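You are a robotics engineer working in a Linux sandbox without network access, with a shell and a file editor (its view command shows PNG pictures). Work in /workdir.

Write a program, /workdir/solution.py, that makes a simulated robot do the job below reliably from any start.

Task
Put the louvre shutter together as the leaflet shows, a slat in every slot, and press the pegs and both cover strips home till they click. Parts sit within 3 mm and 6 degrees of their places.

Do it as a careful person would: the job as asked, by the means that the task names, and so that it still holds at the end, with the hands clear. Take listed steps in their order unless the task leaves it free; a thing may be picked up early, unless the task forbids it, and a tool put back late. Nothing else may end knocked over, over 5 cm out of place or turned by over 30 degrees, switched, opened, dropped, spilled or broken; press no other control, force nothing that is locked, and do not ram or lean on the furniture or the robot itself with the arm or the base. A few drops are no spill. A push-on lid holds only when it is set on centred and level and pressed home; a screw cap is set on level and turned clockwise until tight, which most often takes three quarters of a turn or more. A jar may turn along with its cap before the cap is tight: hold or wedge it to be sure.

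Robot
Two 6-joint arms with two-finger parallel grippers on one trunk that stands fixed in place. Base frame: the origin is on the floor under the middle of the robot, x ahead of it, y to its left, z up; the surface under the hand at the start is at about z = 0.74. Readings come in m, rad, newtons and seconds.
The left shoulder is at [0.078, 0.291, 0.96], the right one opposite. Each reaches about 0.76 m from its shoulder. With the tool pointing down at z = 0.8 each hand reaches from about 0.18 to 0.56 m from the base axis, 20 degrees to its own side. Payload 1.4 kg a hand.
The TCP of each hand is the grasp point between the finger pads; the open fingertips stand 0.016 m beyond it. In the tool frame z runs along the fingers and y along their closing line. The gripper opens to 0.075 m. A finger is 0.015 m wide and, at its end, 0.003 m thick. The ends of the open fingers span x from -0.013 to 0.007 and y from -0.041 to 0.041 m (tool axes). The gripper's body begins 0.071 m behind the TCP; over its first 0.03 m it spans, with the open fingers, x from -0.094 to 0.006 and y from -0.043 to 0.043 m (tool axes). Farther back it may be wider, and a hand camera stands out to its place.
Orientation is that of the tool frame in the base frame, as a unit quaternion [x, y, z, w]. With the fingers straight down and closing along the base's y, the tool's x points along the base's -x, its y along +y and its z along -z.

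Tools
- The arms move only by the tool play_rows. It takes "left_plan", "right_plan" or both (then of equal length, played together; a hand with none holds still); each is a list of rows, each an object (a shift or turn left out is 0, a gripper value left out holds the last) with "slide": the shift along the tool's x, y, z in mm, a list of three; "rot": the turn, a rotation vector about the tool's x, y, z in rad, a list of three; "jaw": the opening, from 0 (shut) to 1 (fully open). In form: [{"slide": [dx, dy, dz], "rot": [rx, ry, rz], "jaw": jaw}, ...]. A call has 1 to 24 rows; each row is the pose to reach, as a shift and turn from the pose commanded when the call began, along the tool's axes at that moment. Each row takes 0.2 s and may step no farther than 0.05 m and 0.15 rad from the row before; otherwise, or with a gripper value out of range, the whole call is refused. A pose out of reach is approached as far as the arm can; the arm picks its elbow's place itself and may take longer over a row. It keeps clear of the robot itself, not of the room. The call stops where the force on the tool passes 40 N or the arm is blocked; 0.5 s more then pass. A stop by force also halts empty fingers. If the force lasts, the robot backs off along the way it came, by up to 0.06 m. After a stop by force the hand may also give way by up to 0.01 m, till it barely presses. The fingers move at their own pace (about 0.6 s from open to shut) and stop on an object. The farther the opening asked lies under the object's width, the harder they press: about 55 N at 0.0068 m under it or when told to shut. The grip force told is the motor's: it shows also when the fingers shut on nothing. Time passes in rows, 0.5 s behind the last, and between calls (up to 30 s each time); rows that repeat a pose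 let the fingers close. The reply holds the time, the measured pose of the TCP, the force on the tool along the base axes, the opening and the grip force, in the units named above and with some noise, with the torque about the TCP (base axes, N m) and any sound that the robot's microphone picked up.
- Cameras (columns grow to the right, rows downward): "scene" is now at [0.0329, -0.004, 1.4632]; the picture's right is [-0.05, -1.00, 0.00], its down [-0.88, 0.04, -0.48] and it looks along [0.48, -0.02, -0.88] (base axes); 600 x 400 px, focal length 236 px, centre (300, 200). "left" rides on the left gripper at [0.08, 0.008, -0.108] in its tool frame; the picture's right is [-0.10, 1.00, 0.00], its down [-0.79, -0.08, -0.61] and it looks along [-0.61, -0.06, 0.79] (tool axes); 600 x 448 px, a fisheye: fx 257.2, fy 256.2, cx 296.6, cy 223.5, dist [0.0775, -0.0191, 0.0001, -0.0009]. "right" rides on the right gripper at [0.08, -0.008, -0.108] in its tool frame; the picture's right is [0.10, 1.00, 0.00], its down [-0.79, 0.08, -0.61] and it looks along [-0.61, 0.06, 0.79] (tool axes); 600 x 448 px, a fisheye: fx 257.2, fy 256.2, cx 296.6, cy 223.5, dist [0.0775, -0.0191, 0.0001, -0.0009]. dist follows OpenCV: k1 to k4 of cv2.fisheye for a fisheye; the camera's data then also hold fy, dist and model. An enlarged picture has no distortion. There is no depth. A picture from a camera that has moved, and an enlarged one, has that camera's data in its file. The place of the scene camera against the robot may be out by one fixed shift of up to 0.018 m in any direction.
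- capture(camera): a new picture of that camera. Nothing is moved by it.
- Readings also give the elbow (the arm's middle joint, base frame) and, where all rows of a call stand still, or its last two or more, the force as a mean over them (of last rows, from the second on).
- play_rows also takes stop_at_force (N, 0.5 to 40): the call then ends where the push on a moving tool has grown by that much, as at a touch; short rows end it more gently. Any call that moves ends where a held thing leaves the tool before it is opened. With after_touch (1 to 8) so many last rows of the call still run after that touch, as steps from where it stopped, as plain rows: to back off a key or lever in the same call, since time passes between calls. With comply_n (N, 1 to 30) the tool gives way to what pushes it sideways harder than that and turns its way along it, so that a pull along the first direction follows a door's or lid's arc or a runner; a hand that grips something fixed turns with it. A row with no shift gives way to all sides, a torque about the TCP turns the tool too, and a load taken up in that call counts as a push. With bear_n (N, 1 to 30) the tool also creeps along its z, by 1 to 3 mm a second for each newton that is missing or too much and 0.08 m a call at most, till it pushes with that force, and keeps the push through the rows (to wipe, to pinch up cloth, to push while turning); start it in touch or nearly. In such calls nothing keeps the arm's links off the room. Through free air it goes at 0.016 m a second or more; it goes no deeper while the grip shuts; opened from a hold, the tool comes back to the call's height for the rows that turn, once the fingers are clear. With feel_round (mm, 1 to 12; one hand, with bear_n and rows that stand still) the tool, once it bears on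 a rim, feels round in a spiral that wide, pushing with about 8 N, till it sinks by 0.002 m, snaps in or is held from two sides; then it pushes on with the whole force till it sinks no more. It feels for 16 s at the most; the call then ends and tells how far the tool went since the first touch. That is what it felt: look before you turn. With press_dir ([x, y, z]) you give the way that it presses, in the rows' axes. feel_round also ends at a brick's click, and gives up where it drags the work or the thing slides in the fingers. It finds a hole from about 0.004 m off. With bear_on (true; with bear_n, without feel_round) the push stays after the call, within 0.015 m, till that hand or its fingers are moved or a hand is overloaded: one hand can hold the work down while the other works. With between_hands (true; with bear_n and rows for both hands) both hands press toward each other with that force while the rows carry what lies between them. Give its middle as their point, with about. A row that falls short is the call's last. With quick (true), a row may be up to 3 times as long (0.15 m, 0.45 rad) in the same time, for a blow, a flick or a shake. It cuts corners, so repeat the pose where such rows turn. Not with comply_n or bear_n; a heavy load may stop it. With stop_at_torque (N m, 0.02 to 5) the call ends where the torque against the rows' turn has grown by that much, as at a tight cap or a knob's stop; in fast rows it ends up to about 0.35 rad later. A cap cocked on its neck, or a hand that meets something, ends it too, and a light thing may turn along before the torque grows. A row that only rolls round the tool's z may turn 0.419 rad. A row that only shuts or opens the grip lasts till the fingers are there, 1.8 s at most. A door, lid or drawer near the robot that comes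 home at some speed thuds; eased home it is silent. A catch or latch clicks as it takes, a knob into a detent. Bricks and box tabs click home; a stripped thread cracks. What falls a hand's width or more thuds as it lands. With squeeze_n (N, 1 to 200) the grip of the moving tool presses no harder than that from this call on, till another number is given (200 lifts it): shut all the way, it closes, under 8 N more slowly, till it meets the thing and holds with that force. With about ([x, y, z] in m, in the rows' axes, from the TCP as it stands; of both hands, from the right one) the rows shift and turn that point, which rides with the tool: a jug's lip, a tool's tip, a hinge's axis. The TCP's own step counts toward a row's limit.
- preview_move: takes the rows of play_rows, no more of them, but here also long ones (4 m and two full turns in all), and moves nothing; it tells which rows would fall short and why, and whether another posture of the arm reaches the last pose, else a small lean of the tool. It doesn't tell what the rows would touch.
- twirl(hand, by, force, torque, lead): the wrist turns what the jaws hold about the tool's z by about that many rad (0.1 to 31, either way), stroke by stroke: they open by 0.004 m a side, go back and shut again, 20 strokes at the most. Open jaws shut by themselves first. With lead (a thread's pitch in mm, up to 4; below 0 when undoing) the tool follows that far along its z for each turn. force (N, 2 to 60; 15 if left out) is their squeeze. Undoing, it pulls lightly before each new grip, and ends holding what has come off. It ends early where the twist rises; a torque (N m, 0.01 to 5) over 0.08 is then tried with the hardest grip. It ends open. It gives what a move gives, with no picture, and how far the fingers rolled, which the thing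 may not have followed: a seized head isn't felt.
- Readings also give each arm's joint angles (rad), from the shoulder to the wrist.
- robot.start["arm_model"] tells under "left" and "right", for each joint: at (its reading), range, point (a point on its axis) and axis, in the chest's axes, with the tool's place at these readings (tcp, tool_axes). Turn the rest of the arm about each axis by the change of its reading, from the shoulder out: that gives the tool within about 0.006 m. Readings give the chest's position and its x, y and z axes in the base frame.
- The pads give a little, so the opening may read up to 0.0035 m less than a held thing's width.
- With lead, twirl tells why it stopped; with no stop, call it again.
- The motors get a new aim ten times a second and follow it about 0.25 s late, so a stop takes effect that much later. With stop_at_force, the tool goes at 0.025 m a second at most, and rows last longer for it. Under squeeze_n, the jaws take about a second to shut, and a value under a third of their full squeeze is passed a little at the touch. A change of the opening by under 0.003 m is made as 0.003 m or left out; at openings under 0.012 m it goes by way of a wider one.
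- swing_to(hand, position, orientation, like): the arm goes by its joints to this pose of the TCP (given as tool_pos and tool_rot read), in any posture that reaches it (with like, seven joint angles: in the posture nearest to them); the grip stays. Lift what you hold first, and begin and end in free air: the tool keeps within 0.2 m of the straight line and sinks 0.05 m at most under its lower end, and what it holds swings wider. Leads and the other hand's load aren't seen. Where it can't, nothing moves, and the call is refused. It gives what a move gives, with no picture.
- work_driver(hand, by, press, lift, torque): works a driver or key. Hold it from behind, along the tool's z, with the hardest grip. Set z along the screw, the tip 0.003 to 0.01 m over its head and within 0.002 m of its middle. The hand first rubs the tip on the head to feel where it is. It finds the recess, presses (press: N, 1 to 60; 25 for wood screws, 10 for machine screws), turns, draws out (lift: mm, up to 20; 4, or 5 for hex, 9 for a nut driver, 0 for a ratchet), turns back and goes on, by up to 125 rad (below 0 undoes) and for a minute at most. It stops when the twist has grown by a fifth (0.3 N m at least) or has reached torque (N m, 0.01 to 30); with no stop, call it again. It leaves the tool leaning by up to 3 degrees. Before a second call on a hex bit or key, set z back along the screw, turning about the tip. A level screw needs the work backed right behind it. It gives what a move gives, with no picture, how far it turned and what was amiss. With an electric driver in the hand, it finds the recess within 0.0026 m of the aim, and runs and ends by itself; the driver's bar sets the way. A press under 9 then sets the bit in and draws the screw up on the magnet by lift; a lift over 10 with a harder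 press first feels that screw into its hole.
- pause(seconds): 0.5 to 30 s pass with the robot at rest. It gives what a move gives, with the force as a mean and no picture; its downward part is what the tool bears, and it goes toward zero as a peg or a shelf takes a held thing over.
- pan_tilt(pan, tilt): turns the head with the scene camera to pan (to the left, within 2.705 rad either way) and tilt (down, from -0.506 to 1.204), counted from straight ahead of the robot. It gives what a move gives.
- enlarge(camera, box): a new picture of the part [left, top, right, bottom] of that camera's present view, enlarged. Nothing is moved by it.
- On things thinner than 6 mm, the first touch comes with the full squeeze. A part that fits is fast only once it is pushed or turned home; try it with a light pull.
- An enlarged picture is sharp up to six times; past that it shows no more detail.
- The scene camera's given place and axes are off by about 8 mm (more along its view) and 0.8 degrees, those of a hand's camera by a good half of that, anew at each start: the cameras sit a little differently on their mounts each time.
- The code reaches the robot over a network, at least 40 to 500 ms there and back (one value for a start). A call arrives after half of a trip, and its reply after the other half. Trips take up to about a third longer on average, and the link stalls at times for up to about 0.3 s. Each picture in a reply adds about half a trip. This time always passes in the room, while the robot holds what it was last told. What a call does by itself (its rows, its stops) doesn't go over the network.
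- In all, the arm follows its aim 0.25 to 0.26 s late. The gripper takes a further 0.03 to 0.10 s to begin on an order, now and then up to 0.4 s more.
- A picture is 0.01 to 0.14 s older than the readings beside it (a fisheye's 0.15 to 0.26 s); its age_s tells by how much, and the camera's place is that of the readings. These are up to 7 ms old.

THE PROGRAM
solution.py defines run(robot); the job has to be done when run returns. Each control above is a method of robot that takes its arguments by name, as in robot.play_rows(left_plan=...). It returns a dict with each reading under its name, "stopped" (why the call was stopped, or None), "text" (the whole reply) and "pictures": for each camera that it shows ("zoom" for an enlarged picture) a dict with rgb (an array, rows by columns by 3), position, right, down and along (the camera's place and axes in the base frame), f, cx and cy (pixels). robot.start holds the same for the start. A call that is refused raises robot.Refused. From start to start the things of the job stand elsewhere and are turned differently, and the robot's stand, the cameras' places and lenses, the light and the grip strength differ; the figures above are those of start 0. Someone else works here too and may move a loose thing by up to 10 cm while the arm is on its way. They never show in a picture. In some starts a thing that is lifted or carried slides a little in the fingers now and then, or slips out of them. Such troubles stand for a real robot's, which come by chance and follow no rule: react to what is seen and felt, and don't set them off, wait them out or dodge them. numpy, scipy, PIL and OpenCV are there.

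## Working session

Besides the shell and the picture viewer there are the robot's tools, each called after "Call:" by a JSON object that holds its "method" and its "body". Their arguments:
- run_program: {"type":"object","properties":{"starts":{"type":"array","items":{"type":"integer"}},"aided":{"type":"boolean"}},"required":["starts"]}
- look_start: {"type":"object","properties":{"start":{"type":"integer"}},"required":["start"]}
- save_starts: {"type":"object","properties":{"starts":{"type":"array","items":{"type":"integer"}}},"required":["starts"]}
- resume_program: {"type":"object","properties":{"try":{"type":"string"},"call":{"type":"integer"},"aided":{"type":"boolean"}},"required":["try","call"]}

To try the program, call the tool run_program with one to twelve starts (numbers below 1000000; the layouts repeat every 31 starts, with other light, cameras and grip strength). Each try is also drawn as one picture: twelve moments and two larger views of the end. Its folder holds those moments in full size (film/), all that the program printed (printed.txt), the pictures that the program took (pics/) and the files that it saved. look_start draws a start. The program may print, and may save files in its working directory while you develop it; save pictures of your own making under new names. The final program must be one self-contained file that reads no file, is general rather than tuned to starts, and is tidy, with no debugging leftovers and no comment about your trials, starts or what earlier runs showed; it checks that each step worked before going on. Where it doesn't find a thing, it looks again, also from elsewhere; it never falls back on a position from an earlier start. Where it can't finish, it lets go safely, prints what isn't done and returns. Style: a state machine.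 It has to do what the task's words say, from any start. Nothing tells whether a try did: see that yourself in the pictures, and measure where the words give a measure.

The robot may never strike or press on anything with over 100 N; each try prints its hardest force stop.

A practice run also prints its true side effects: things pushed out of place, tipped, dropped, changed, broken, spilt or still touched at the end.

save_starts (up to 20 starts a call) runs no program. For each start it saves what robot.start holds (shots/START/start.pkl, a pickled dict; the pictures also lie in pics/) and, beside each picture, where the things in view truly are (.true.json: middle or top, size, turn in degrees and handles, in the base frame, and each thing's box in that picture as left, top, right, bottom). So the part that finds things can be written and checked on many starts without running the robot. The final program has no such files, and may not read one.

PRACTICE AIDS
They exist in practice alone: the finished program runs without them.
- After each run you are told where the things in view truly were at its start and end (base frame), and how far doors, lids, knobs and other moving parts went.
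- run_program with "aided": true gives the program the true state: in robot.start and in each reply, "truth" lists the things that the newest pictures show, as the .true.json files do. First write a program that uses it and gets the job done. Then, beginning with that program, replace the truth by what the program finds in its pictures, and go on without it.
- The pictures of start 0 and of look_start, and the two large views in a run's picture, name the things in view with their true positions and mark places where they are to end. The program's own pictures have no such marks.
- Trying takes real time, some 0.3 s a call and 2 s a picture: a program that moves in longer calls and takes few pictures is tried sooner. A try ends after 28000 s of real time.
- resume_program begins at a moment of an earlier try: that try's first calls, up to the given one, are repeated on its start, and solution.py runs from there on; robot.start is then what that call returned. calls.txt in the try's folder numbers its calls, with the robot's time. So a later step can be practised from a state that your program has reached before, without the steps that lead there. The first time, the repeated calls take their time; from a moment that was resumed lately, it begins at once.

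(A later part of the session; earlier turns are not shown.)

View /tmp/a.png

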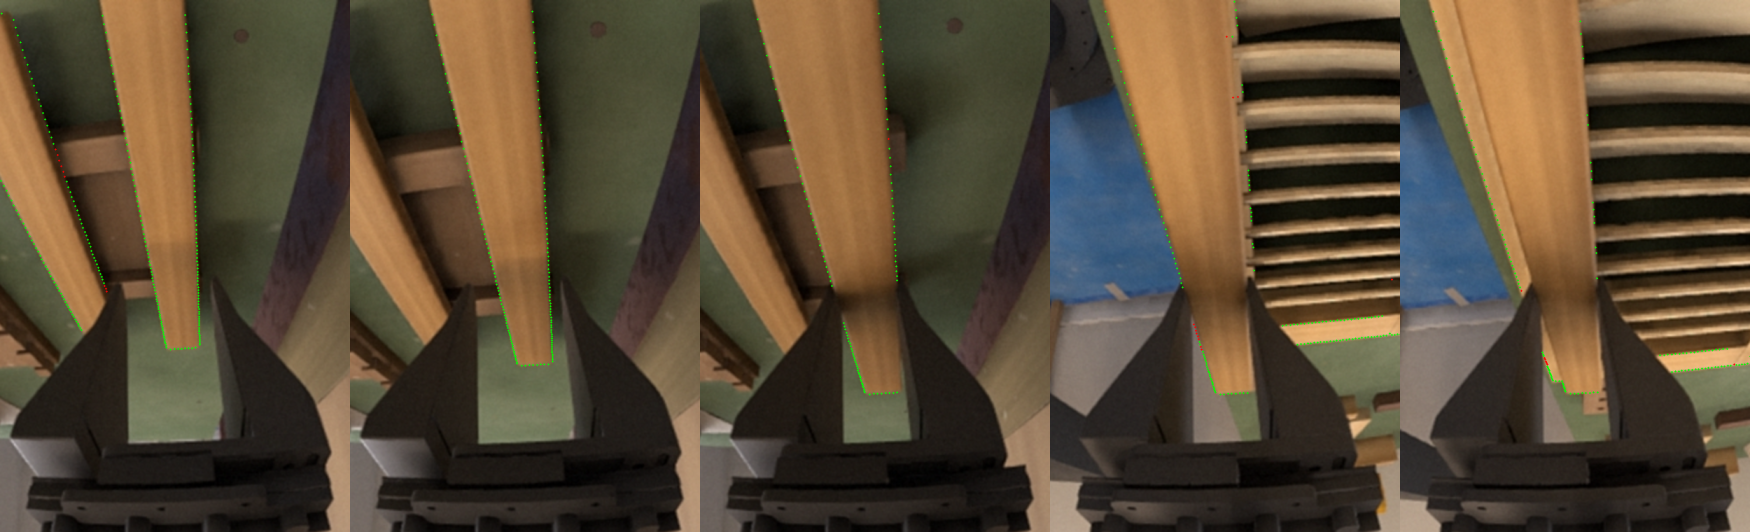

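```bash
cd /workdir && wc -l src/*.py dev/*.py && cat mk.sh && cat src/a_geom.py src/b_parts.py
```

```text
   173 src/a_geom.py
   242 src/b_parts.py
   300 src/c_vision.py
    96 src/d_search.py
   167 src/e_hand.py
   188 src/f_cell.py
   138 src/g_survey.py
   286 src/h_plan.py
   318 src/i_work.py
   122 src/j_job.py
    94 dev/base0.py
    19 dev/bl1.py
    37 dev/bl2.py
    35 dev/bl3.py
    41 dev/c1.py
    23 dev/c2.py
    36 dev/e1.py
    35 dev/e2.py
    19 dev/e3.py
    15 dev/e4.py
    18 dev/e5.py
    10 dev/e6.py
    61 dev/e7.py
     9 dev/f1.py
    12 dev/fr1.py
    16 dev/fr2.py
    19 dev/fr3.py
    19 dev/fr4.py
    22 dev/g1.py
    30 dev/g2.py
    35 dev/ho1.py
    70 dev/hooks.py
    26 dev/j0.py
    23 dev/k0.py
    18 dev/lay2.py
    51 dev/lib.py
    17 dev/m1.py
    40 dev/m2.py
    26 dev/m3.py
    54 dev/mock.py
    49 dev/p0.py
    35 dev/q1.py
    34 dev/replay.py
     6 dev/s1.py
    12 dev/s2.py
    14 dev/show.py
    28 dev/sl1.py
    22 dev/sl2.py
    13 dev/sum.py
    15 dev/t1.py
    10 dev/t10.py
    21 dev/t11.py
    20 dev/t12.py
    26 dev/t13.py
    15 dev/t2.py
    29 dev/t20.py
    15 dev/t21.py
    21 dev/t22.py
    16 dev/t3.py
    37 dev/t4.py
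    18 dev/t5.py
     8 dev/t6.py
    52 dev/t7.py
     8 dev/t8.py
    11 dev/t9.py
     9 dev/t_ik.py
   160 dev/vis0.py
    20 dev/wr1.py
    15 dev/x1.py
  3699 total
#!/bin/bash
# ./mk.sh            -> final;  ./mk.sh 'CFG' [scripts] -> dev
cd /workdir
if [ -z "$1" ]; then cat src/*.py | grep -v '#dbg$' > solution.py
else echo "RESUME=None; UNTIL=99; SKIP=2; BUDGET=9999; $1" > /tmp/cfg.py; shift; cat src/*.py /tmp/cfg.py dev/hooks.py "$@" > solution.py; fi
python3 -m py_compile solution.py && python3 -m pyflakes solution.py 2>/dev/null | head
"""Puts the louvre shutter together: frame, pegs, slats and cover strips.

One Gaussian belief holds the errors of both arms and all cameras and the poses of all parts.
Edge fits of the parts' models to pictures keep it up to date, and a state machine (Job) works
through the leaflet's steps, looking before and after each of them.
"""
import collections
import itertools
import re

import cv2
import numpy as np
from scipy.spatial import ConvexHull
from scipy.spatial.transform import Rotation

MM = 0.001
TABLE = 0.74
EX, EY, EZ = np.eye(3)


class Setback(Exception):
    """A step did not go as planned; the state machine looks again and starts it anew."""


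# ---------------------------------------------------------------- poses

def rot(vector):
    return cv2.Rodrigues(np.asarray(vector, float))[0]


def rotvec(T):
    return cv2.Rodrigues(np.ascontiguousarray(T[:3, :3]))[0].ravel()


def pose(R, p=(0, 0, 0)):
    T = np.eye(4)
    T[:3, :3], T[:3, 3] = R, p
    return T


def shift(x=0.0, y=0.0, z=0.0):
    return pose(np.eye(3), (x, y, z))


def turn(x=0.0, y=0.0, z=0.0):
    return pose(rot((x, y, z)))


def flat(x, y, z, yaw):
    return pose(rot((0, 0, yaw)), (x, y, z))


def yaw_of(T):
    return np.arctan2(T[1, 0] - T[0, 1], T[0, 0] + T[1, 1])


def inv(T):
    return pose(T[:3, :3].T, -T[:3, :3].T @ T[:3, 3])


def apply(T, points):
    return np.asarray(points, float) @ T[:3, :3].T + T[:3, 3]


def from_twist(d):
    return pose(rot(d[3:]), d[:3])


def twist(A, B):
    """The shift and turn from pose A to pose B, in A's axes."""
    D = inv(A) @ B
    return np.r_[D[:3, 3], rotvec(D)]


def between(A, B, share):
    return A @ from_twist(share * twist(A, B))


def adjoint(T):
    R, p = T[:3, :3], T[:3, 3]
    A = np.zeros((6, 6))
    A[:3, :3] = A[3:, 3:] = R
    A[:3, 3:] = np.array([[0, -p[2], p[1]], [p[2], 0, -p[0]], [-p[1], p[0], 0]]) @ R
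    return A


def norm(v):
    return np.linalg.norm(v, axis=-1)


def unit(v):
    return v / (norm(v)[..., None] + 1e-12)


def wrap(angle):
    return (angle + np.pi) % (2 * np.pi) - np.pi


# ---------------------------------------------------------------- arm kinematics

SIDE = {'left': 1, 'right': -1}
DOWN = pose(np.diag([-1.0, 1.0, -1.0]))
JOINT_MIN = np.array([-2.583, -1.536, 0.035, -1.536, 0.035, -2.059])
JOINT_MAX = np.array([3.019, 2.059, 3.054, 1.536, 3.107, 2.059])
STIFFNESS = np.array([80.0, 80.0, 80.0, 10.0, 10.0, 10.0])
UPPER_ARM, FOREARM, FOREARM_BEND = 0.264, np.hypot(0.245, 0.06), np.arctan2(0.06, 0.245)
WRIST, TOOL_LENGTH, TOOL_OFFSET = 0.074, 0.1663, 0.044
LINK_MASSES = ((1, 1.4, (0, 0, 0.13)), (2, 1.0, (0.12, 0, 0.05)), (3, 0.45, (0, 0, -0.04)),
               (4, 0.4, (0, 0, -0.01)), (6, 0.7, (-0.04, 0, -0.1)))


def arm_base(side):
    return np.array([0.06, 0.3 * side, 0.96])


def chain(side, q):
    """The poses of the six links and of the tool."""
    steps = (pose(rot((0, 0, -side * q[0])), arm_base(side)),
             pose(rot((0, q[1], 0)), (0.02, 0, 0)),
             pose(rot((0, q[2] - np.pi / 2, 0)), (0, 0, UPPER_ARM)),
             pose(rot((0, q[3] - np.pi / 2, 0)), (0.245, 0, 0.06)),
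             pose(rot((side * (q[4] - np.pi / 2), 0, 0)), (0, 0, -WRIST)),
             turn(z=side * q[5]),
             shift(-TOOL_OFFSET, 0, -TOOL_LENGTH) @ DOWN)
    return list(itertools.accumulate(steps, np.matmul))


def forward(side, q):
    return chain(side, q)[-1]


def joint_twists(side, links, point=(0, 0, 0)):
    """6 x 6: the speed of `point` and the turn of the tool for each joint."""
    local = (-side * EZ, EY, EY, EY, side * EX, side * EZ)
    axes = np.array([T[:3, :3] @ a for T, a in zip(links, local)])
    arms = np.asarray(point) - np.array([T[:3, 3] for T in links[:6]])
    return np.c_[np.cross(axes, arms), axes].T


def gravity_torques(side, links):
    torques = np.zeros(6)
    for link, mass, centre in LINK_MASSES:
        lift = joint_twists(side, links, apply(links[link], centre))[2]
        torques[:link + 1] -= 9.81 * mass * lift[:link + 1]
    return torques


def inverse(side, T):
    """Joint angles for tool poses (..., 4, 4); NaN where the arm is too short."""
    x, z = T[..., :3, 0], T[..., :3, 2]
    w = T[..., :3, 3] - TOOL_OFFSET * x - TOOL_LENGTH * z - arm_base(side)
    azimuth = np.arctan2(w[..., 1], w[..., 0])
    c, s = np.cos(azimuth), np.sin(azimuth)
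    roll = np.arcsin(np.clip(c * z[..., 1] - s * z[..., 0], -1, 1))
    pitch = np.arctan2(-(c * z[..., 0] + s * z[..., 1]), -z[..., 2])
    r = np.hypot(w[..., 0], w[..., 1]) - 0.02 + WRIST * np.sin(pitch)
    h = w[..., 2] + WRIST * np.cos(pitch)
    cosine = (r * r + h * h - UPPER_ARM ** 2 - FOREARM ** 2) / (2 * UPPER_ARM * FOREARM)
    bend = np.arccos(np.where(np.abs(cosine) <= 1, cosine, np.nan))
    q1 = np.arctan2(r, h) - np.arctan2(FOREARM * np.sin(bend), UPPER_ARM + FOREARM * np.cos(bend))
    q2 = bend + FOREARM_BEND
    out, across = -(c * x[..., 0] + s * x[..., 1]), s * x[..., 0] - c * x[..., 1]
    ahead = np.cos(pitch) * out + np.sin(pitch) * x[..., 2]
    up = np.sin(pitch) * out - np.cos(pitch) * x[..., 2]
    spin = np.arctan2(np.cos(roll) * across + np.sin(roll) * up, ahead)
    return np.stack([-side * azimuth, q1, q2, pitch + np.pi - q1 - q2,
                     np.pi / 2 + side * roll, side * spin], -1)


def leeway(q):
    """How far joint angles are from their limits and from a stretched elbow; below 0 if out of reach."""
    room = np.minimum(q - JOINT_MIN, JOINT_MAX - q).min(-1)
    return np.nan_to_num(np.minimum(room, (q[..., 2] - FOREARM_BEND) / 3), nan=-1.0)


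# ---------------------------------------------------------------- models of the parts

SLOT_X = -87.57 * MM + 25 * MM * np.arange(9)
SLOT_SLANT = np.radians(40)
RAIL_X, STILE_Y, PEG_Y, PIN_X, PIN_Y = 137 * MM, 78 * MM, 74 * MM, 85 * MM, 73 * MM
OPENING, FINGERTIP = 75 * MM, 16 * MM
LIGHT_ON_DARK, PALE_ON_DARK, DARK_ON_LIGHT = (1.0, -0.5, 0.0), (0.6, 0.1, 0.0), (0.0, -1.0, 0.0)


def corners(low, high):
    return np.array(list(itertools.product(*zip(low, high))), float)


def block(half, chamfer=0.0, centre=(0, 0, 0)):
    """The corners of a box, with all its edges chamfered."""
    half = np.asarray(half, float)
    sizes = [half - chamfer * (1 - axis) for axis in np.eye(3)] if chamfer else [half]
    return np.vstack([corners(-size, size) for size in sizes]) + centre


def rod(rings, centre=(0, 0, 0), sides=16):
    """The corners of an upright round rod, from (radius, height) pairs."""
    angles = np.arange(sides) * 2 * np.pi / sides
    return np.array([(r * np.cos(a), r * np.sin(a), z) for r, z in rings for a in angles]) + centre


class Shape:
    """Convex pieces that hide things, and points on the edges that a camera sees.

    An edge point has a place, a tangent, a direction into its face, that face's normal and the
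    normal of the face beyond the edge.
    """

    def __init__(self, half, colour=LIGHT_ON_DARK, step=3 * MM):
        self.half, self.colour, self.step = np.asarray(half, float), np.float32(colour), step
        self.pieces, self.vertices, self.edges = [], np.zeros((0, 3)), np.zeros((0, 5, 3))

    def rim(self):
        """Points round the middle of the shape's box."""
        along = np.linspace(-self.half[0], self.half[0], 2 + int(self.half[0] / (14 * MM)))
        return np.array([(x, y, 0) for x in along for y in (-self.half[1], self.half[1])])

    def hull(self):
        """Points along the long edges of the shape's box."""
        return np.vstack([self.rim() + side * self.half[2] * EZ for side in (-1, 1)])

    def add_edge(self, a, b, face, beyond):
        a, b = np.asarray(a, float), np.asarray(b, float)
        length, tangent = norm(b - a), unit(b - a)
        inward = np.cross(face, tangent)
        inward *= -np.sign(inward @ beyond)
        count, margin = max(3, round(length / self.step)), min(MM, length / 8)
        places = margin + (np.arange(count) + 0.5) / count * (length - 2 * margin)
        rows = [(a + s * tangent, tangent, inward, face, beyond) for s in places]
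        self.edges = np.concatenate([self.edges, rows])

    def add_piece(self, points, edges=True, shortest=2.5 * MM):
        hull = ConvexHull(points)
        self.pieces.append(np.unique(hull.equations.round(7) + 0.0, axis=0))
        self.vertices = np.vstack([self.vertices, points[hull.vertices]])
        for i, neighbours in enumerate(hull.neighbors if edges else ()):
            for k, j in enumerate(neighbours):
                a, b = points[np.delete(hull.simplices[i], k)]
                face, beyond = hull.equations[i, :3], hull.equations[j, :3]
                if face @ beyond < 0.999 and norm(b - a) > shortest:
                    self.add_edge(a, b, face, beyond)
        return self

    def add_hole(self, centre, radius):
        out = rod([(1, 0)], sides=12)
        rows = [(centre + radius * u, np.cross(EZ, u), u, EZ, -u) for u in out]
        self.edges = np.concatenate([self.edges, rows])

    def drop_edges(self, unwanted):
        self.edges = self.edges[~unwanted(*(self.edges[:, 0].T / MM))]


def stile_shape(side):
    """The slots face -side along y and run down toward -x."""
    shape = Shape(np.array([155, 18, 16]) * MM)
    shape.add_piece(block(shape.half))
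    shape.drop_edges(lambda x, y, z: (z > 15.9) & (y * side < -17.9)
                     & (np.abs(x[:, None] - SLOT_X / MM).min(1) < 5.4))
    top, mouth, back, width = 16 * MM, -18 * MM * side, -10 * MM * side, 4.4 * MM
    for x in SLOT_X:
        shape.add_edge((x - width, back, top), (x + width, back, top), EZ, -side * EY)
        for s in (-1, 1):
            shape.add_edge((x + s * width, mouth, top), (x + s * width, back, top), EZ, -s * EX)
    for s in (-1, 1):
        shape.add_hole((s * RAIL_X, (PEG_Y - STILE_Y) * side, top), 4.2 * MM)
        shape.add_hole((s * PIN_X, (PIN_Y - STILE_Y) * side, top), 3.25 * MM)
    return shape


def rail_shape():
    """Its length lies along x."""
    shape = Shape(np.array([86, 18, 16]) * MM)
    shape.add_piece(block(np.array([60, 18, 16]) * MM))
    for s in (-1, 1):
        tenon = np.vstack([block(np.array([12, 12, 5]) * MM, centre=(s * 72 * MM, 0, 0)),
                           block(np.array([13, 10, 3]) * MM, centre=(s * 73 * MM, 0, 0))])
        shape.add_piece(tenon, shortest=4 * MM)
        shape.add_hole((s * PEG_Y, 0, 5 * MM), 4.3 * MM)
    shape.drop_edges(lambda x, y, z: (np.abs(np.abs(x) - 60) < 0.1) & (np.abs(y) < 12.1) & (np.abs(z) < 5.1))
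    return shape


def slat_shape():
    """Its length lies along x and its thickness along y."""
    shape = Shape(np.array([67, 3, 16]) * MM, PALE_ON_DARK)
    return shape.add_piece(block(shape.half, 1.5 * MM))


def peg_shape():
    shape = Shape(np.array([4, 4, 20.5]) * MM, DARK_ON_LIGHT, 2 * MM)
    rings = np.array([(2.5, -20.5), (4, -16.5), (4, 20.5)]) * MM
    return shape.add_piece(rod(rings), shortest=MM)


def strip_shape():
    shape = Shape(np.array([117, 13, 5]) * MM, (1.0, -0.7, 0.0))
    return shape.add_piece(block(shape.half, 0.9 * MM))


def stand_shape(half, solid=False):
    shape = Shape(np.array(half) * MM, (1.0, -1.0, 0.0))
    return shape.add_piece(block(shape.half)) if solid else shape


FINGER_FRONT = 6 * MM
FINGER_LEVELS = np.array([(16, -4.9, 1.7), (12, -9.2, 2.4), (0, -19.4, 4.5), (-11.5, -26.4, 6.6),
                          (-20, -32, 9.9), (-40, -44, 18.5), (-66, -58, 24)]) * MM  # z, rear x, thickness


def finger_shape(side):
    """Its pad lies in the plane y = 0 and faces -side; the other axes are the tool's."""
    shape = Shape(np.zeros(3))
    for levels in (FINGER_LEVELS[:4], FINGER_LEVELS[3:]):
        shape.add_piece(np.array([(x, side * y, z) for z, rear, thick in levels
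                                  for x in (FINGER_FRONT, rear) for y in (0, thick)]), edges=False)
    return shape


def open_jaws_shape():
    """The outline of the fully open fingers, as their own camera sees it."""
    shape = Shape(np.zeros(3), DARK_ON_LIGHT, 0.7 * MM)
    for s in (-1, 1):
        pad = s * OPENING / 2
        outer = [(FINGER_FRONT, pad + s * thick, z) for z, _, thick in FINGER_LEVELS[:6]]
        rear = [(x, pad, z) for z, x, _ in FINGER_LEVELS[:5]]
        shape.add_edge((FINGER_FRONT, pad, FINGERTIP), rear[0], -s * EY, EZ)
        for line, face, beyond in ((outer, EX, s * EY), (rear, -s * EY, -EX)):
            for a, b in zip(line, line[1:]):
                shape.add_edge(a, b, face, beyond)
    return shape


def palm_shape():
    shape = Shape(np.zeros(3))
    shape.add_piece(corners((-0.094, -0.05, -0.11), (0.01, 0.05, -0.064)), edges=False)
    shape.add_piece(corners((0.0, -0.022, -0.14), (0.11, 0.022, -0.1)), edges=False)
    return shape.add_piece(corners((-0.085, -0.04, -0.2), (0.0, 0.04, -0.11)), edges=False)


def link_shapes():
    """Rough boxes round the upper arm, the forearm and the wrist, by the number of their link."""
    boxes = {1: ((-0.04, -0.05, -0.04), (0.04, 0.05, 0.3)), 2: ((-0.04, -0.05, -0.04), (0.28, 0.05, 0.1)),
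             3: ((-0.04, -0.05, -0.11), (0.08, 0.05, 0.04))}
    return {link: Shape(np.zeros(3)).add_piece(corners(*box), edges=False) for link, box in boxes.items()}


def hand_spheres():
    """Spheres round a hand, with a margin: centre, radius, and the side of the finger that carries it."""
    fingers = [(x, s * thick, z, 1.5 * MM, s) for z, rear, thick in FINGER_LEVELS[[0, 2, 4, 5]]
               for x in np.linspace(rear, FINGER_FRONT, 3) for s in (-1, 1)]
    palm = [(x, y, -0.088, 0.027, 0) for x in (-0.077, -0.011) for y in (-0.028, 0.028)]
    rest = [(0.085, 0, -0.118, 0.028, 0), (0.04, 0, -0.125, 0.02, 0),
            (-0.044, 0, -0.115, 0.05, 0), (-0.044, 0, -0.175, 0.055, 0)]
    return np.array(fingers + palm + rest)


def box_distance(points, T, half):
    d = np.abs((points - T[:3, 3]) @ T[:3, :3]) - half
    return norm(np.maximum(d, 0)) + np.minimum(d.max(-1), 0)


# ---------------------------------------------------------------- ways to hold the parts

HALF_TURN = turn(z=np.pi)
SPHERES = hand_spheres()


class Grasps:
    """Tool poses on a part: as the fingers close (`taken`) and once the pads have squared it up (`held`).

    `turns` are the part's symmetries.
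    """

    def __init__(self, shape, rows, turns):
        body = SPHERES[SPHERES[:, 4] == 0]
        rows = [row for row in rows
                if (box_distance(apply(row[0], body[:, :3]), np.eye(4), shape.half) > body[:, 3]).all()]
        self.taken, self.held, self.opening, self.roll, self.cost = map(np.array, zip(*rows))
        self.turns = np.array(turns)


def tip_grasp(x, z, pitch, roll=0.0):
    """The tool pose whose lowest fingertip corner lies at (x, z) on a part."""
    corner = 0.5 * MM + 3 * MM * np.clip(-2 * pitch, -1, 1)
    return (shift(x, 0, z + 4 * MM * abs(np.sin(pitch))) @ turn(x=roll) @ DOWN @ turn(y=pitch)
            @ shift(-corner, 0, -FINGERTIP))


def bar_grasps(shape, places, symmetric):
    rows = []
    for x, pitch, roll, flip in itertools.product(np.array(places) * MM, (0, -0.25, 0.25, -0.5, -0.7),
                                                  (0, -0.2, 0.2, -0.38, 0.38), (0,) if symmetric else (0, np.pi)):
        lean = turn(z=flip) @ shift(z=(8 + 19 * abs(roll)) * MM) @ DOWN @ turn(y=pitch)
        rows.append((shift(x) @ turn(x=roll) @ lean, shift(x) @ lean, (48 + 20 * abs(roll)) * MM, roll,
                     70 * x * x + 1.5 * pitch * pitch + 4 * abs(roll)))
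    return Grasps(shape, rows, [np.eye(4), HALF_TURN][:1 + symmetric])


def slat_grasps(shape):
    rows = [(tip_grasp(0, 5 * MM, pitch, roll), tip_grasp(0, 5 * MM, pitch), (20 + 10 * abs(roll)) * MM, roll,
             2 * abs(pitch) + 3 * abs(roll))
            for pitch in (0, -0.2, 0.2, -0.4) for roll in np.arange(-7, 8) / 10]
    return Grasps(shape, rows, [np.eye(4), HALF_TURN])


def peg_grasps(shape):
    tools = {pitch: tip_grasp(0, 12.5 * MM, pitch) for pitch in (0, -0.2, -0.35, -0.5, -0.62)}
    rows = [(T, T, 20 * MM, 0, 3 * pitch * pitch) for pitch, T in tools.items()]
    return Grasps(shape, rows, [turn(z=yaw) for yaw in np.arange(18) * np.pi / 9])


def strip_grasps(shape):
    rows = [(tip_grasp(x, -2.5 * MM, pitch),) * 2 + (38 * MM, 0, 15 * abs(x) + 2 * pitch * pitch)
            for x in np.array([0, -30, 30, -60, 60, -85, 85]) * MM for pitch in (0, -0.2, 0.2, -0.35, -0.5, -0.62)]
    return Grasps(shape, rows, [np.eye(4), HALF_TURN])
```

```bash
cd /workdir && cat src/c_vision.py
```

```text
# ---------------------------------------------------------------- the belief

class Belief:
    """A joint Gaussian over the errors of all its members (arms, cameras, parts)."""

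    def __init__(self):
        self.cov, self.members = np.zeros((0, 0)), []

    def enrol(self, member, sigma):
        member.at = slice(len(self.cov), len(self.cov) + len(sigma))
        self.cov = np.pad(self.cov, (0, len(sigma)))
        self.members.append(member)
        self.widen(member.at, sigma)

    def widen(self, at, sigma, keep=1.0):
        """Keeps a share of what is known of some errors and adds new doubt to them."""
        keep = np.broadcast_to(keep, len(sigma))
        self.cov[at] *= keep[:, None]
        self.cov[:, at] *= keep
        self.cov[at, at] += np.diag(np.square(sigma))

    def update(self, H, residual):
        """A Kalman update with measurements of unit variance."""
        gain = np.linalg.solve(H @ self.cov @ H.T + np.eye(len(H)), H @ self.cov).T
        error = gain @ residual
        self.cov = self.cov - gain @ H @ self.cov
        self.cov = (self.cov + self.cov.T) / 2
        for member in self.members:
            member.correct(error[member.at])


class Body:
    """Something rigid, with an uncertain pose on its parent (None: the room)."""

    def __init__(self, belief, T, sigma, parent=None, shape=None, name=''):
        self.belief, self.T, self.parent, self.shape, self.name = belief, T.copy(), parent, shape, name
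        belief.enrol(self, sigma)

    def world(self):
        return self.T if self.parent is None else self.parent.world() @ self.T

    def jacobian(self):
        J = np.zeros((6, len(self.belief.cov))) if self.parent is None else self.parent.jacobian()
        J[:, self.at] += adjoint(self.world())
        return J

    def correct(self, error):
        self.T = self.T @ from_twist(error)

    def put(self, parent, T, sigma):
        self.parent, self.T = parent, T.copy()
        self.belief.widen(self.at, sigma, 0.0)

    def doubt(self, sigma):
        self.belief.widen(self.at, sigma)

    def rides_on(self, other):
        return self.parent is other or (isinstance(self.parent, Body) and self.parent.rides_on(other))


def on_plane(distance, angle):
    """The doubt about something that lies flat."""
    return np.array([distance, distance, 0.1 * MM, 0.001, 0.001, angle])


class ArmModel:
    """Where a tool truly is, given the joint readings.

    The errors are the arm's seat, joint offsets, sag under gravity and slack that changes as it moves.
    """
    SEAT, OFFSET, SAG, SLACK = (slice(6 * i, 6 * i + 6) for i in range(4))
    SLACK_SIGMA = np.array([1.3, 1.0, 1.0, 2.5, 2.2, 2.5]) * MM

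    def __init__(self, belief, side, q):
        self.belief, self.side, self.error = belief, side, np.zeros(24)
        self.error[self.SAG] = np.array([0, 0.7, 1.5, 3.5, 0.5, 0]) * MM
        sigma = np.r_[15, 15, 10, 12, 12, 15, 15, 15, 20, 35, 25, 25, 0, 0.6, 1, 3, 3, 0] * MM
        belief.enrol(self, np.r_[sigma, self.SLACK_SIGMA])
        self.q = q
        self.read(q)

    def read(self, q):
        keep = np.exp(-np.abs(q - self.q) / np.array([0.04, 0.2, 0.2, 0.15, 0.1, 0.1]))
        self.error[self.SLACK] *= keep
        self.belief.widen(slice(self.at.stop - 6, self.at.stop), self.SLACK_SIGMA * np.sqrt(1 - keep ** 2), keep)
        self.q, self.load = q, gravity_torques(self.side, chain(self.side, q))
        self.correct(0.0)

    def seat(self):
        return shift(*arm_base(self.side)) @ from_twist(self.error[self.SEAT]) @ shift(*-arm_base(self.side))

    def bias(self, load):
        return self.error[self.OFFSET] + self.error[self.SAG] * load + self.error[self.SLACK]

    def correct(self, error):
        self.error += error
        self.links = self.seat() @ np.array(chain(self.side, self.q + self.bias(self.load)))

    def world(self):
        return self.links[-1]

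    def jacobian(self):
        J, joints = np.zeros((6, len(self.belief.cov))), joint_twists(self.side, self.links)
        J[:, self.at] = np.c_[adjoint(shift(*arm_base(self.side))), joints, joints * self.load, joints]
        return J

    def pose_at(self, q):
        return self.seat() @ forward(self.side, q + self.bias(self.load))

    def rough_joints(self, T):
        """The readings that go with true tool poses (..., 4, 4), with the sag as it is now."""
        return inverse(self.side, inv(self.seat()) @ T) - self.bias(self.load)

    def joints_for(self, T):
        q = inverse(self.side, inv(self.seat()) @ T)
        if np.isnan(q).any():
            raise Setback('a pose is out of reach')
        return q - self.bias(gravity_torques(self.side, chain(self.side, q - self.bias(self.load))))


# ---------------------------------------------------------------- pictures

def camera_pose(picture):
    U, _, V = np.linalg.svd(np.c_[picture['right'], picture['down'], picture['along']])
    return pose(U @ V, picture['position'])


def sample(image, pixels):
    pixels = np.asarray(pixels, np.float32)
    return cv2.remap(image, pixels[..., 0], pixels[..., 1], cv2.INTER_LINEAR, borderMode=cv2.BORDER_REPLICATE)


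class View:
    """A picture and the camera that took it."""

    def __init__(self, picture, camera):
        self.camera, self.rgb = camera, np.float32(picture['rgb'])
        self.size = np.array(self.rgb.shape[1::-1])
        self.focal = np.array([picture['f'], picture.get('fy', picture['f'])])
        self.centre = np.array([picture['cx'], picture['cy']]) - 0.5
        self.dist = picture['dist'] if picture.get('model') == 'fisheye' else None
        self.level = max(np.percentile(self.rgb[::4, ::4, 1], 70), 40) / 120

    def lens(self, points):
        """Pixels of points given in the camera's axes."""
        if self.dist is None:
            return self.centre + self.focal * points[..., :2] / np.maximum(points[..., 2:], MM)
        radius = norm(points[..., :2])
        angle = np.arctan2(radius, points[..., 2])
        bent = angle * np.polyval(np.r_[self.dist[::-1], 1], angle ** 2)
        return self.centre + self.focal * points[..., :2] * (bent / np.maximum(radius, 1e-9))[..., None]

    def project(self, points):
        return self.lens(apply(inv(self.camera.world()), points))

    def shows(self, pixels, margin=4):
        inside = ((pixels > margin) & (pixels < self.size - 1 - margin)).all(-1)
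        return inside if self.dist is None else inside & (norm(pixels - self.centre) < 1.08 * self.focal[0])

    def channel(self, colour, blur):
        return cv2.GaussianBlur(self.rgb @ colour / np.float32(self.level), (0, 0), blur)


def first_hit(eye, rays, shape, T, grow=0.0):
    """How far rays go till they enter a shape; infinite where they miss it."""
    eye, rays = apply(inv(T), eye), rays @ T[:3, :3]
    nearest = np.full(len(rays), np.inf)
    for planes in shape.pieces:
        slope = rays @ planes[:, :3].T
        reach = (grow - planes[:, 3] - planes[:, :3] @ eye) / np.where(np.abs(slope) < 1e-9, 1e-9, slope)
        enter = np.where(slope <= -1e-9, reach, -np.inf).max(1)
        leave = np.where(slope > -1e-9, reach, np.inf).min(1)
        nearest = np.where((enter < leave) & (enter > 0), np.minimum(nearest, enter), nearest)
    return nearest


class Fit:
    """The pose of a body that lays its edges on those of a picture."""
    FLOOR = np.array([0.15, 0.15, 0.15, 1.5, 1.5, 1.5]) * MM
    CONTRAST = 6.0

    def __init__(self, view, body, others):
        self.view, self.body = view, body
        self.start = inv(view.camera.world()) @ body.world()
        self.H = adjoint(inv(body.world())) @ (body.jacobian() - view.camera.jacobian())
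        self.cov = self.H @ body.belief.cov @ self.H.T + np.diag(self.FLOOR ** 2) / 100
        self.others = [(shape, inv(body.world()) @ T, grow, alike) for shape, T, grow, alike in others]
        self.image = view.channel(body.shape.colour, 0.6)
        self.offset, self.info, self.score, self.count = np.zeros(6), np.zeros((6, 6)), 0.0, 0
        self.edges = self.visible_edges(self.offset)

    def visible_edges(self, offset):
        shape, T = self.body.shape, self.start @ from_twist(offset)
        eye, up = inv(T)[:3, 3], self.body.world()[2, :3]
        place, _, _, face, beyond = shape.edges.transpose(1, 0, 2)
        rays = unit(place - eye)
        outline = (rays * beyond).sum(1) > 0.0
        lit = ((face - beyond) @ up > 0.6) & (self.body.name not in ('peg', 'strip'))
        seen = apply(T, place)
        edges = shape.edges[((rays * face).sum(1) < -0.02) & (outline | lit) & (seen[:, 2] > 0)
                            & self.view.shows(self.view.lens(seen))]
        place, tangent, inward = edges[:, :3].transpose(1, 0, 2)
        rays, distance = unit(place - eye), norm(place - eye)
        outward = unit(np.cross(rays, tangent))
        outward *= -np.sign((outward * inward).sum(1))[:, None]
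        past = unit(rays + outward * 2 / self.view.focal[0])
        keep = first_hit(eye, rays, shape, np.eye(4)) > distance - 2 * MM
        for other, U, grow, alike in self.others:
            keep &= first_hit(eye, rays, other, U, grow) > distance + grow
            if alike:
                keep &= np.isinf(first_hit(eye, past, other, U))
        return edges[keep]

    def project(self, offset):
        """Pixels of the edge points, their normals toward the face, and their change with the offset."""
        T = self.start @ from_twist(offset)
        place, tangent, inward = self.edges[:, :3].transpose(1, 0, 2)
        pixels = self.view.lens(apply(T, place))
        G = np.stack([self.view.lens(apply(T, place + 1e-5 * e)) - pixels for e in np.eye(3)], -1) / 1e-5
        normals = unit(np.einsum('nij,nj->ni', G, tangent)) @ [[0, 1], [-1, 0]]
        normals *= np.sign(np.einsum('ni,nij,nj->n', normals, G, inward))[:, None]
        return pixels, normals, np.concatenate([G, np.cross(place[:, None], G)], -1)

    def guesses(self, count=3):
        """Likely offsets, from scoring many draws on ever sharper pictures."""
        pixels, normals, J = (a[::len(self.edges) // 150 + 1] for a in self.project(np.zeros(6)))
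        values, vectors = np.linalg.eigh(self.cov)
        root = vectors * np.sqrt(np.maximum(values, 0))
        moves = (J @ root).reshape(-1, 6)
        values, vectors = np.linalg.eigh(moves.T @ moves / len(pixels))
        root, moves, spread = root @ vectors, moves @ vectors, np.sqrt(np.maximum(values, 1e-9))
        if spread.max() < 1.2:
            return [np.zeros(6)]
        random = np.random.default_rng(0)
        best, jitter = np.zeros((1, 6)), np.full(6, 1.4)
        for blur in np.geomspace(max(spread.max() / 5, 1.5), 1.2, 4):
            image = self.view.channel(self.body.shape.colour, blur)
            slopes = np.dstack(np.gradient(image)[::-1]) * np.float32(blur * 2.5 / 25)
            draws = np.vstack([best, best[np.arange(2500) % len(best)] + random.normal(size=(2500, 6)) * jitter])
            seen = sample(slopes, pixels + (draws @ moves.T).reshape(len(draws), -1, 2))
            merit = np.tanh((seen * normals).sum(-1)).mean(1) - 0.004 * (draws ** 2).sum(1)
            draws, best = draws[np.argsort(-merit)[:600]], []
            while len(draws) and len(best) < 12:
                best.append(draws[0])
                draws = draws[norm((draws - draws[0]) * spread) > 1.5 * blur]
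            best, jitter = np.array(best), np.minimum(0.8 * blur / spread, 0.8)
        return list(best[:count] @ root.T)

    def measure(self, pixels, normals, reach):
        """How far along the normals the picture's edges lie, and how strong they are."""
        steps = np.arange(-reach - 1.5, reach + 1.51, 0.5)
        line = pixels[:, None] + steps[:, None] * normals[:, None]
        along = normals[:, None] @ [[0, 1], [-1, 0]]
        profile = sum(sample(self.image, line + k * along) for k in (-1, 0, 1)) / 3
        slope, steps, rows = profile[:, 4:] - profile[:, :-4], steps[2:-2], np.arange(len(pixels))
        peak = (slope[:, 1:-1] >= slope[:, :-2]) & (slope[:, 1:-1] > slope[:, 2:])
        j = 1 + np.argmax(peak * slope[:, 1:-1] * np.exp(-0.5 * (steps[1:-1] / reach) ** 2), 1)
        a, b, c = slope[rows, j - 1], slope[rows, j], slope[rows, j + 1]
        where = steps[j] + 0.25 * np.clip((a - c) / np.minimum(a - 2 * b + c, -1e-6), -2, 2)
        return where, np.where(peak[rows, j - 1] & (b > self.CONTRAST), b, 0.0)

    def refine(self, offset):
        """Fits the offset, along with how much too fat the picture shows the body."""
        prior, fat = np.linalg.inv(self.cov), 0.0
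        self.edges = self.visible_edges(offset)
        if len(self.edges) < 8:
            return 0.0, offset, np.zeros((6, 6)), np.zeros(6), self.edges
        coarse = max(1.0, 0.3 * MM * self.view.focal[0] / norm(self.start[:3, 3]))
        for reach in np.array([4, 3, 2, 2]) * coarse:
            pixels, normals, J = self.project(offset)
            J = np.einsum('ni,nij->nj', normals, J)
            where, strength = self.measure(pixels, normals, reach)
            target = where + J @ offset
            for _ in range(3):
                miss = target - J @ offset - fat
                weight = np.minimum(strength / 20, 1) / (1 + (2.5 * miss / reach) ** 2) ** 2 * (3 / reach) ** 2
                share = weight / (weight.sum() + 4 / coarse ** 2)
                spare = (J - share @ J).T * weight
                info, pull = spare @ J, spare @ target
                offset = np.linalg.solve(info + prior, pull)
                fat = np.clip(share @ (target - J @ offset), -coarse, coarse)
        agree = (strength > 0) * np.exp(-0.5 * ((target - J @ offset - fat / 2) / (0.8 * coarse)) ** 2)
        return agree.mean() - 0.002 * offset @ prior @ offset, offset, info, pull, self.edges

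    def solve(self):
        if len(self.edges) >= 8:
            results = [self.refine(guess) for guess in self.guesses()]
            self.score, self.offset, self.info, self.pull, self.edges = max(results, key=lambda r: r[0])
            self.count = len(self.edges)
        return self

    def accept(self):
        """Tells the belief what was seen, allowing for small errors that all edge points share."""
        soften = np.linalg.inv(np.eye(6) + self.info * self.FLOOR ** 2)
        info, pull = soften @ self.info, soften @ self.pull
        values, vectors = np.linalg.eigh((info + info.T) / 2)
        root, vectors = np.sqrt(values[values > 1]), vectors[:, values > 1]
        self.body.belief.update((vectors * root).T @ self.H, vectors.T @ pull / root)
```

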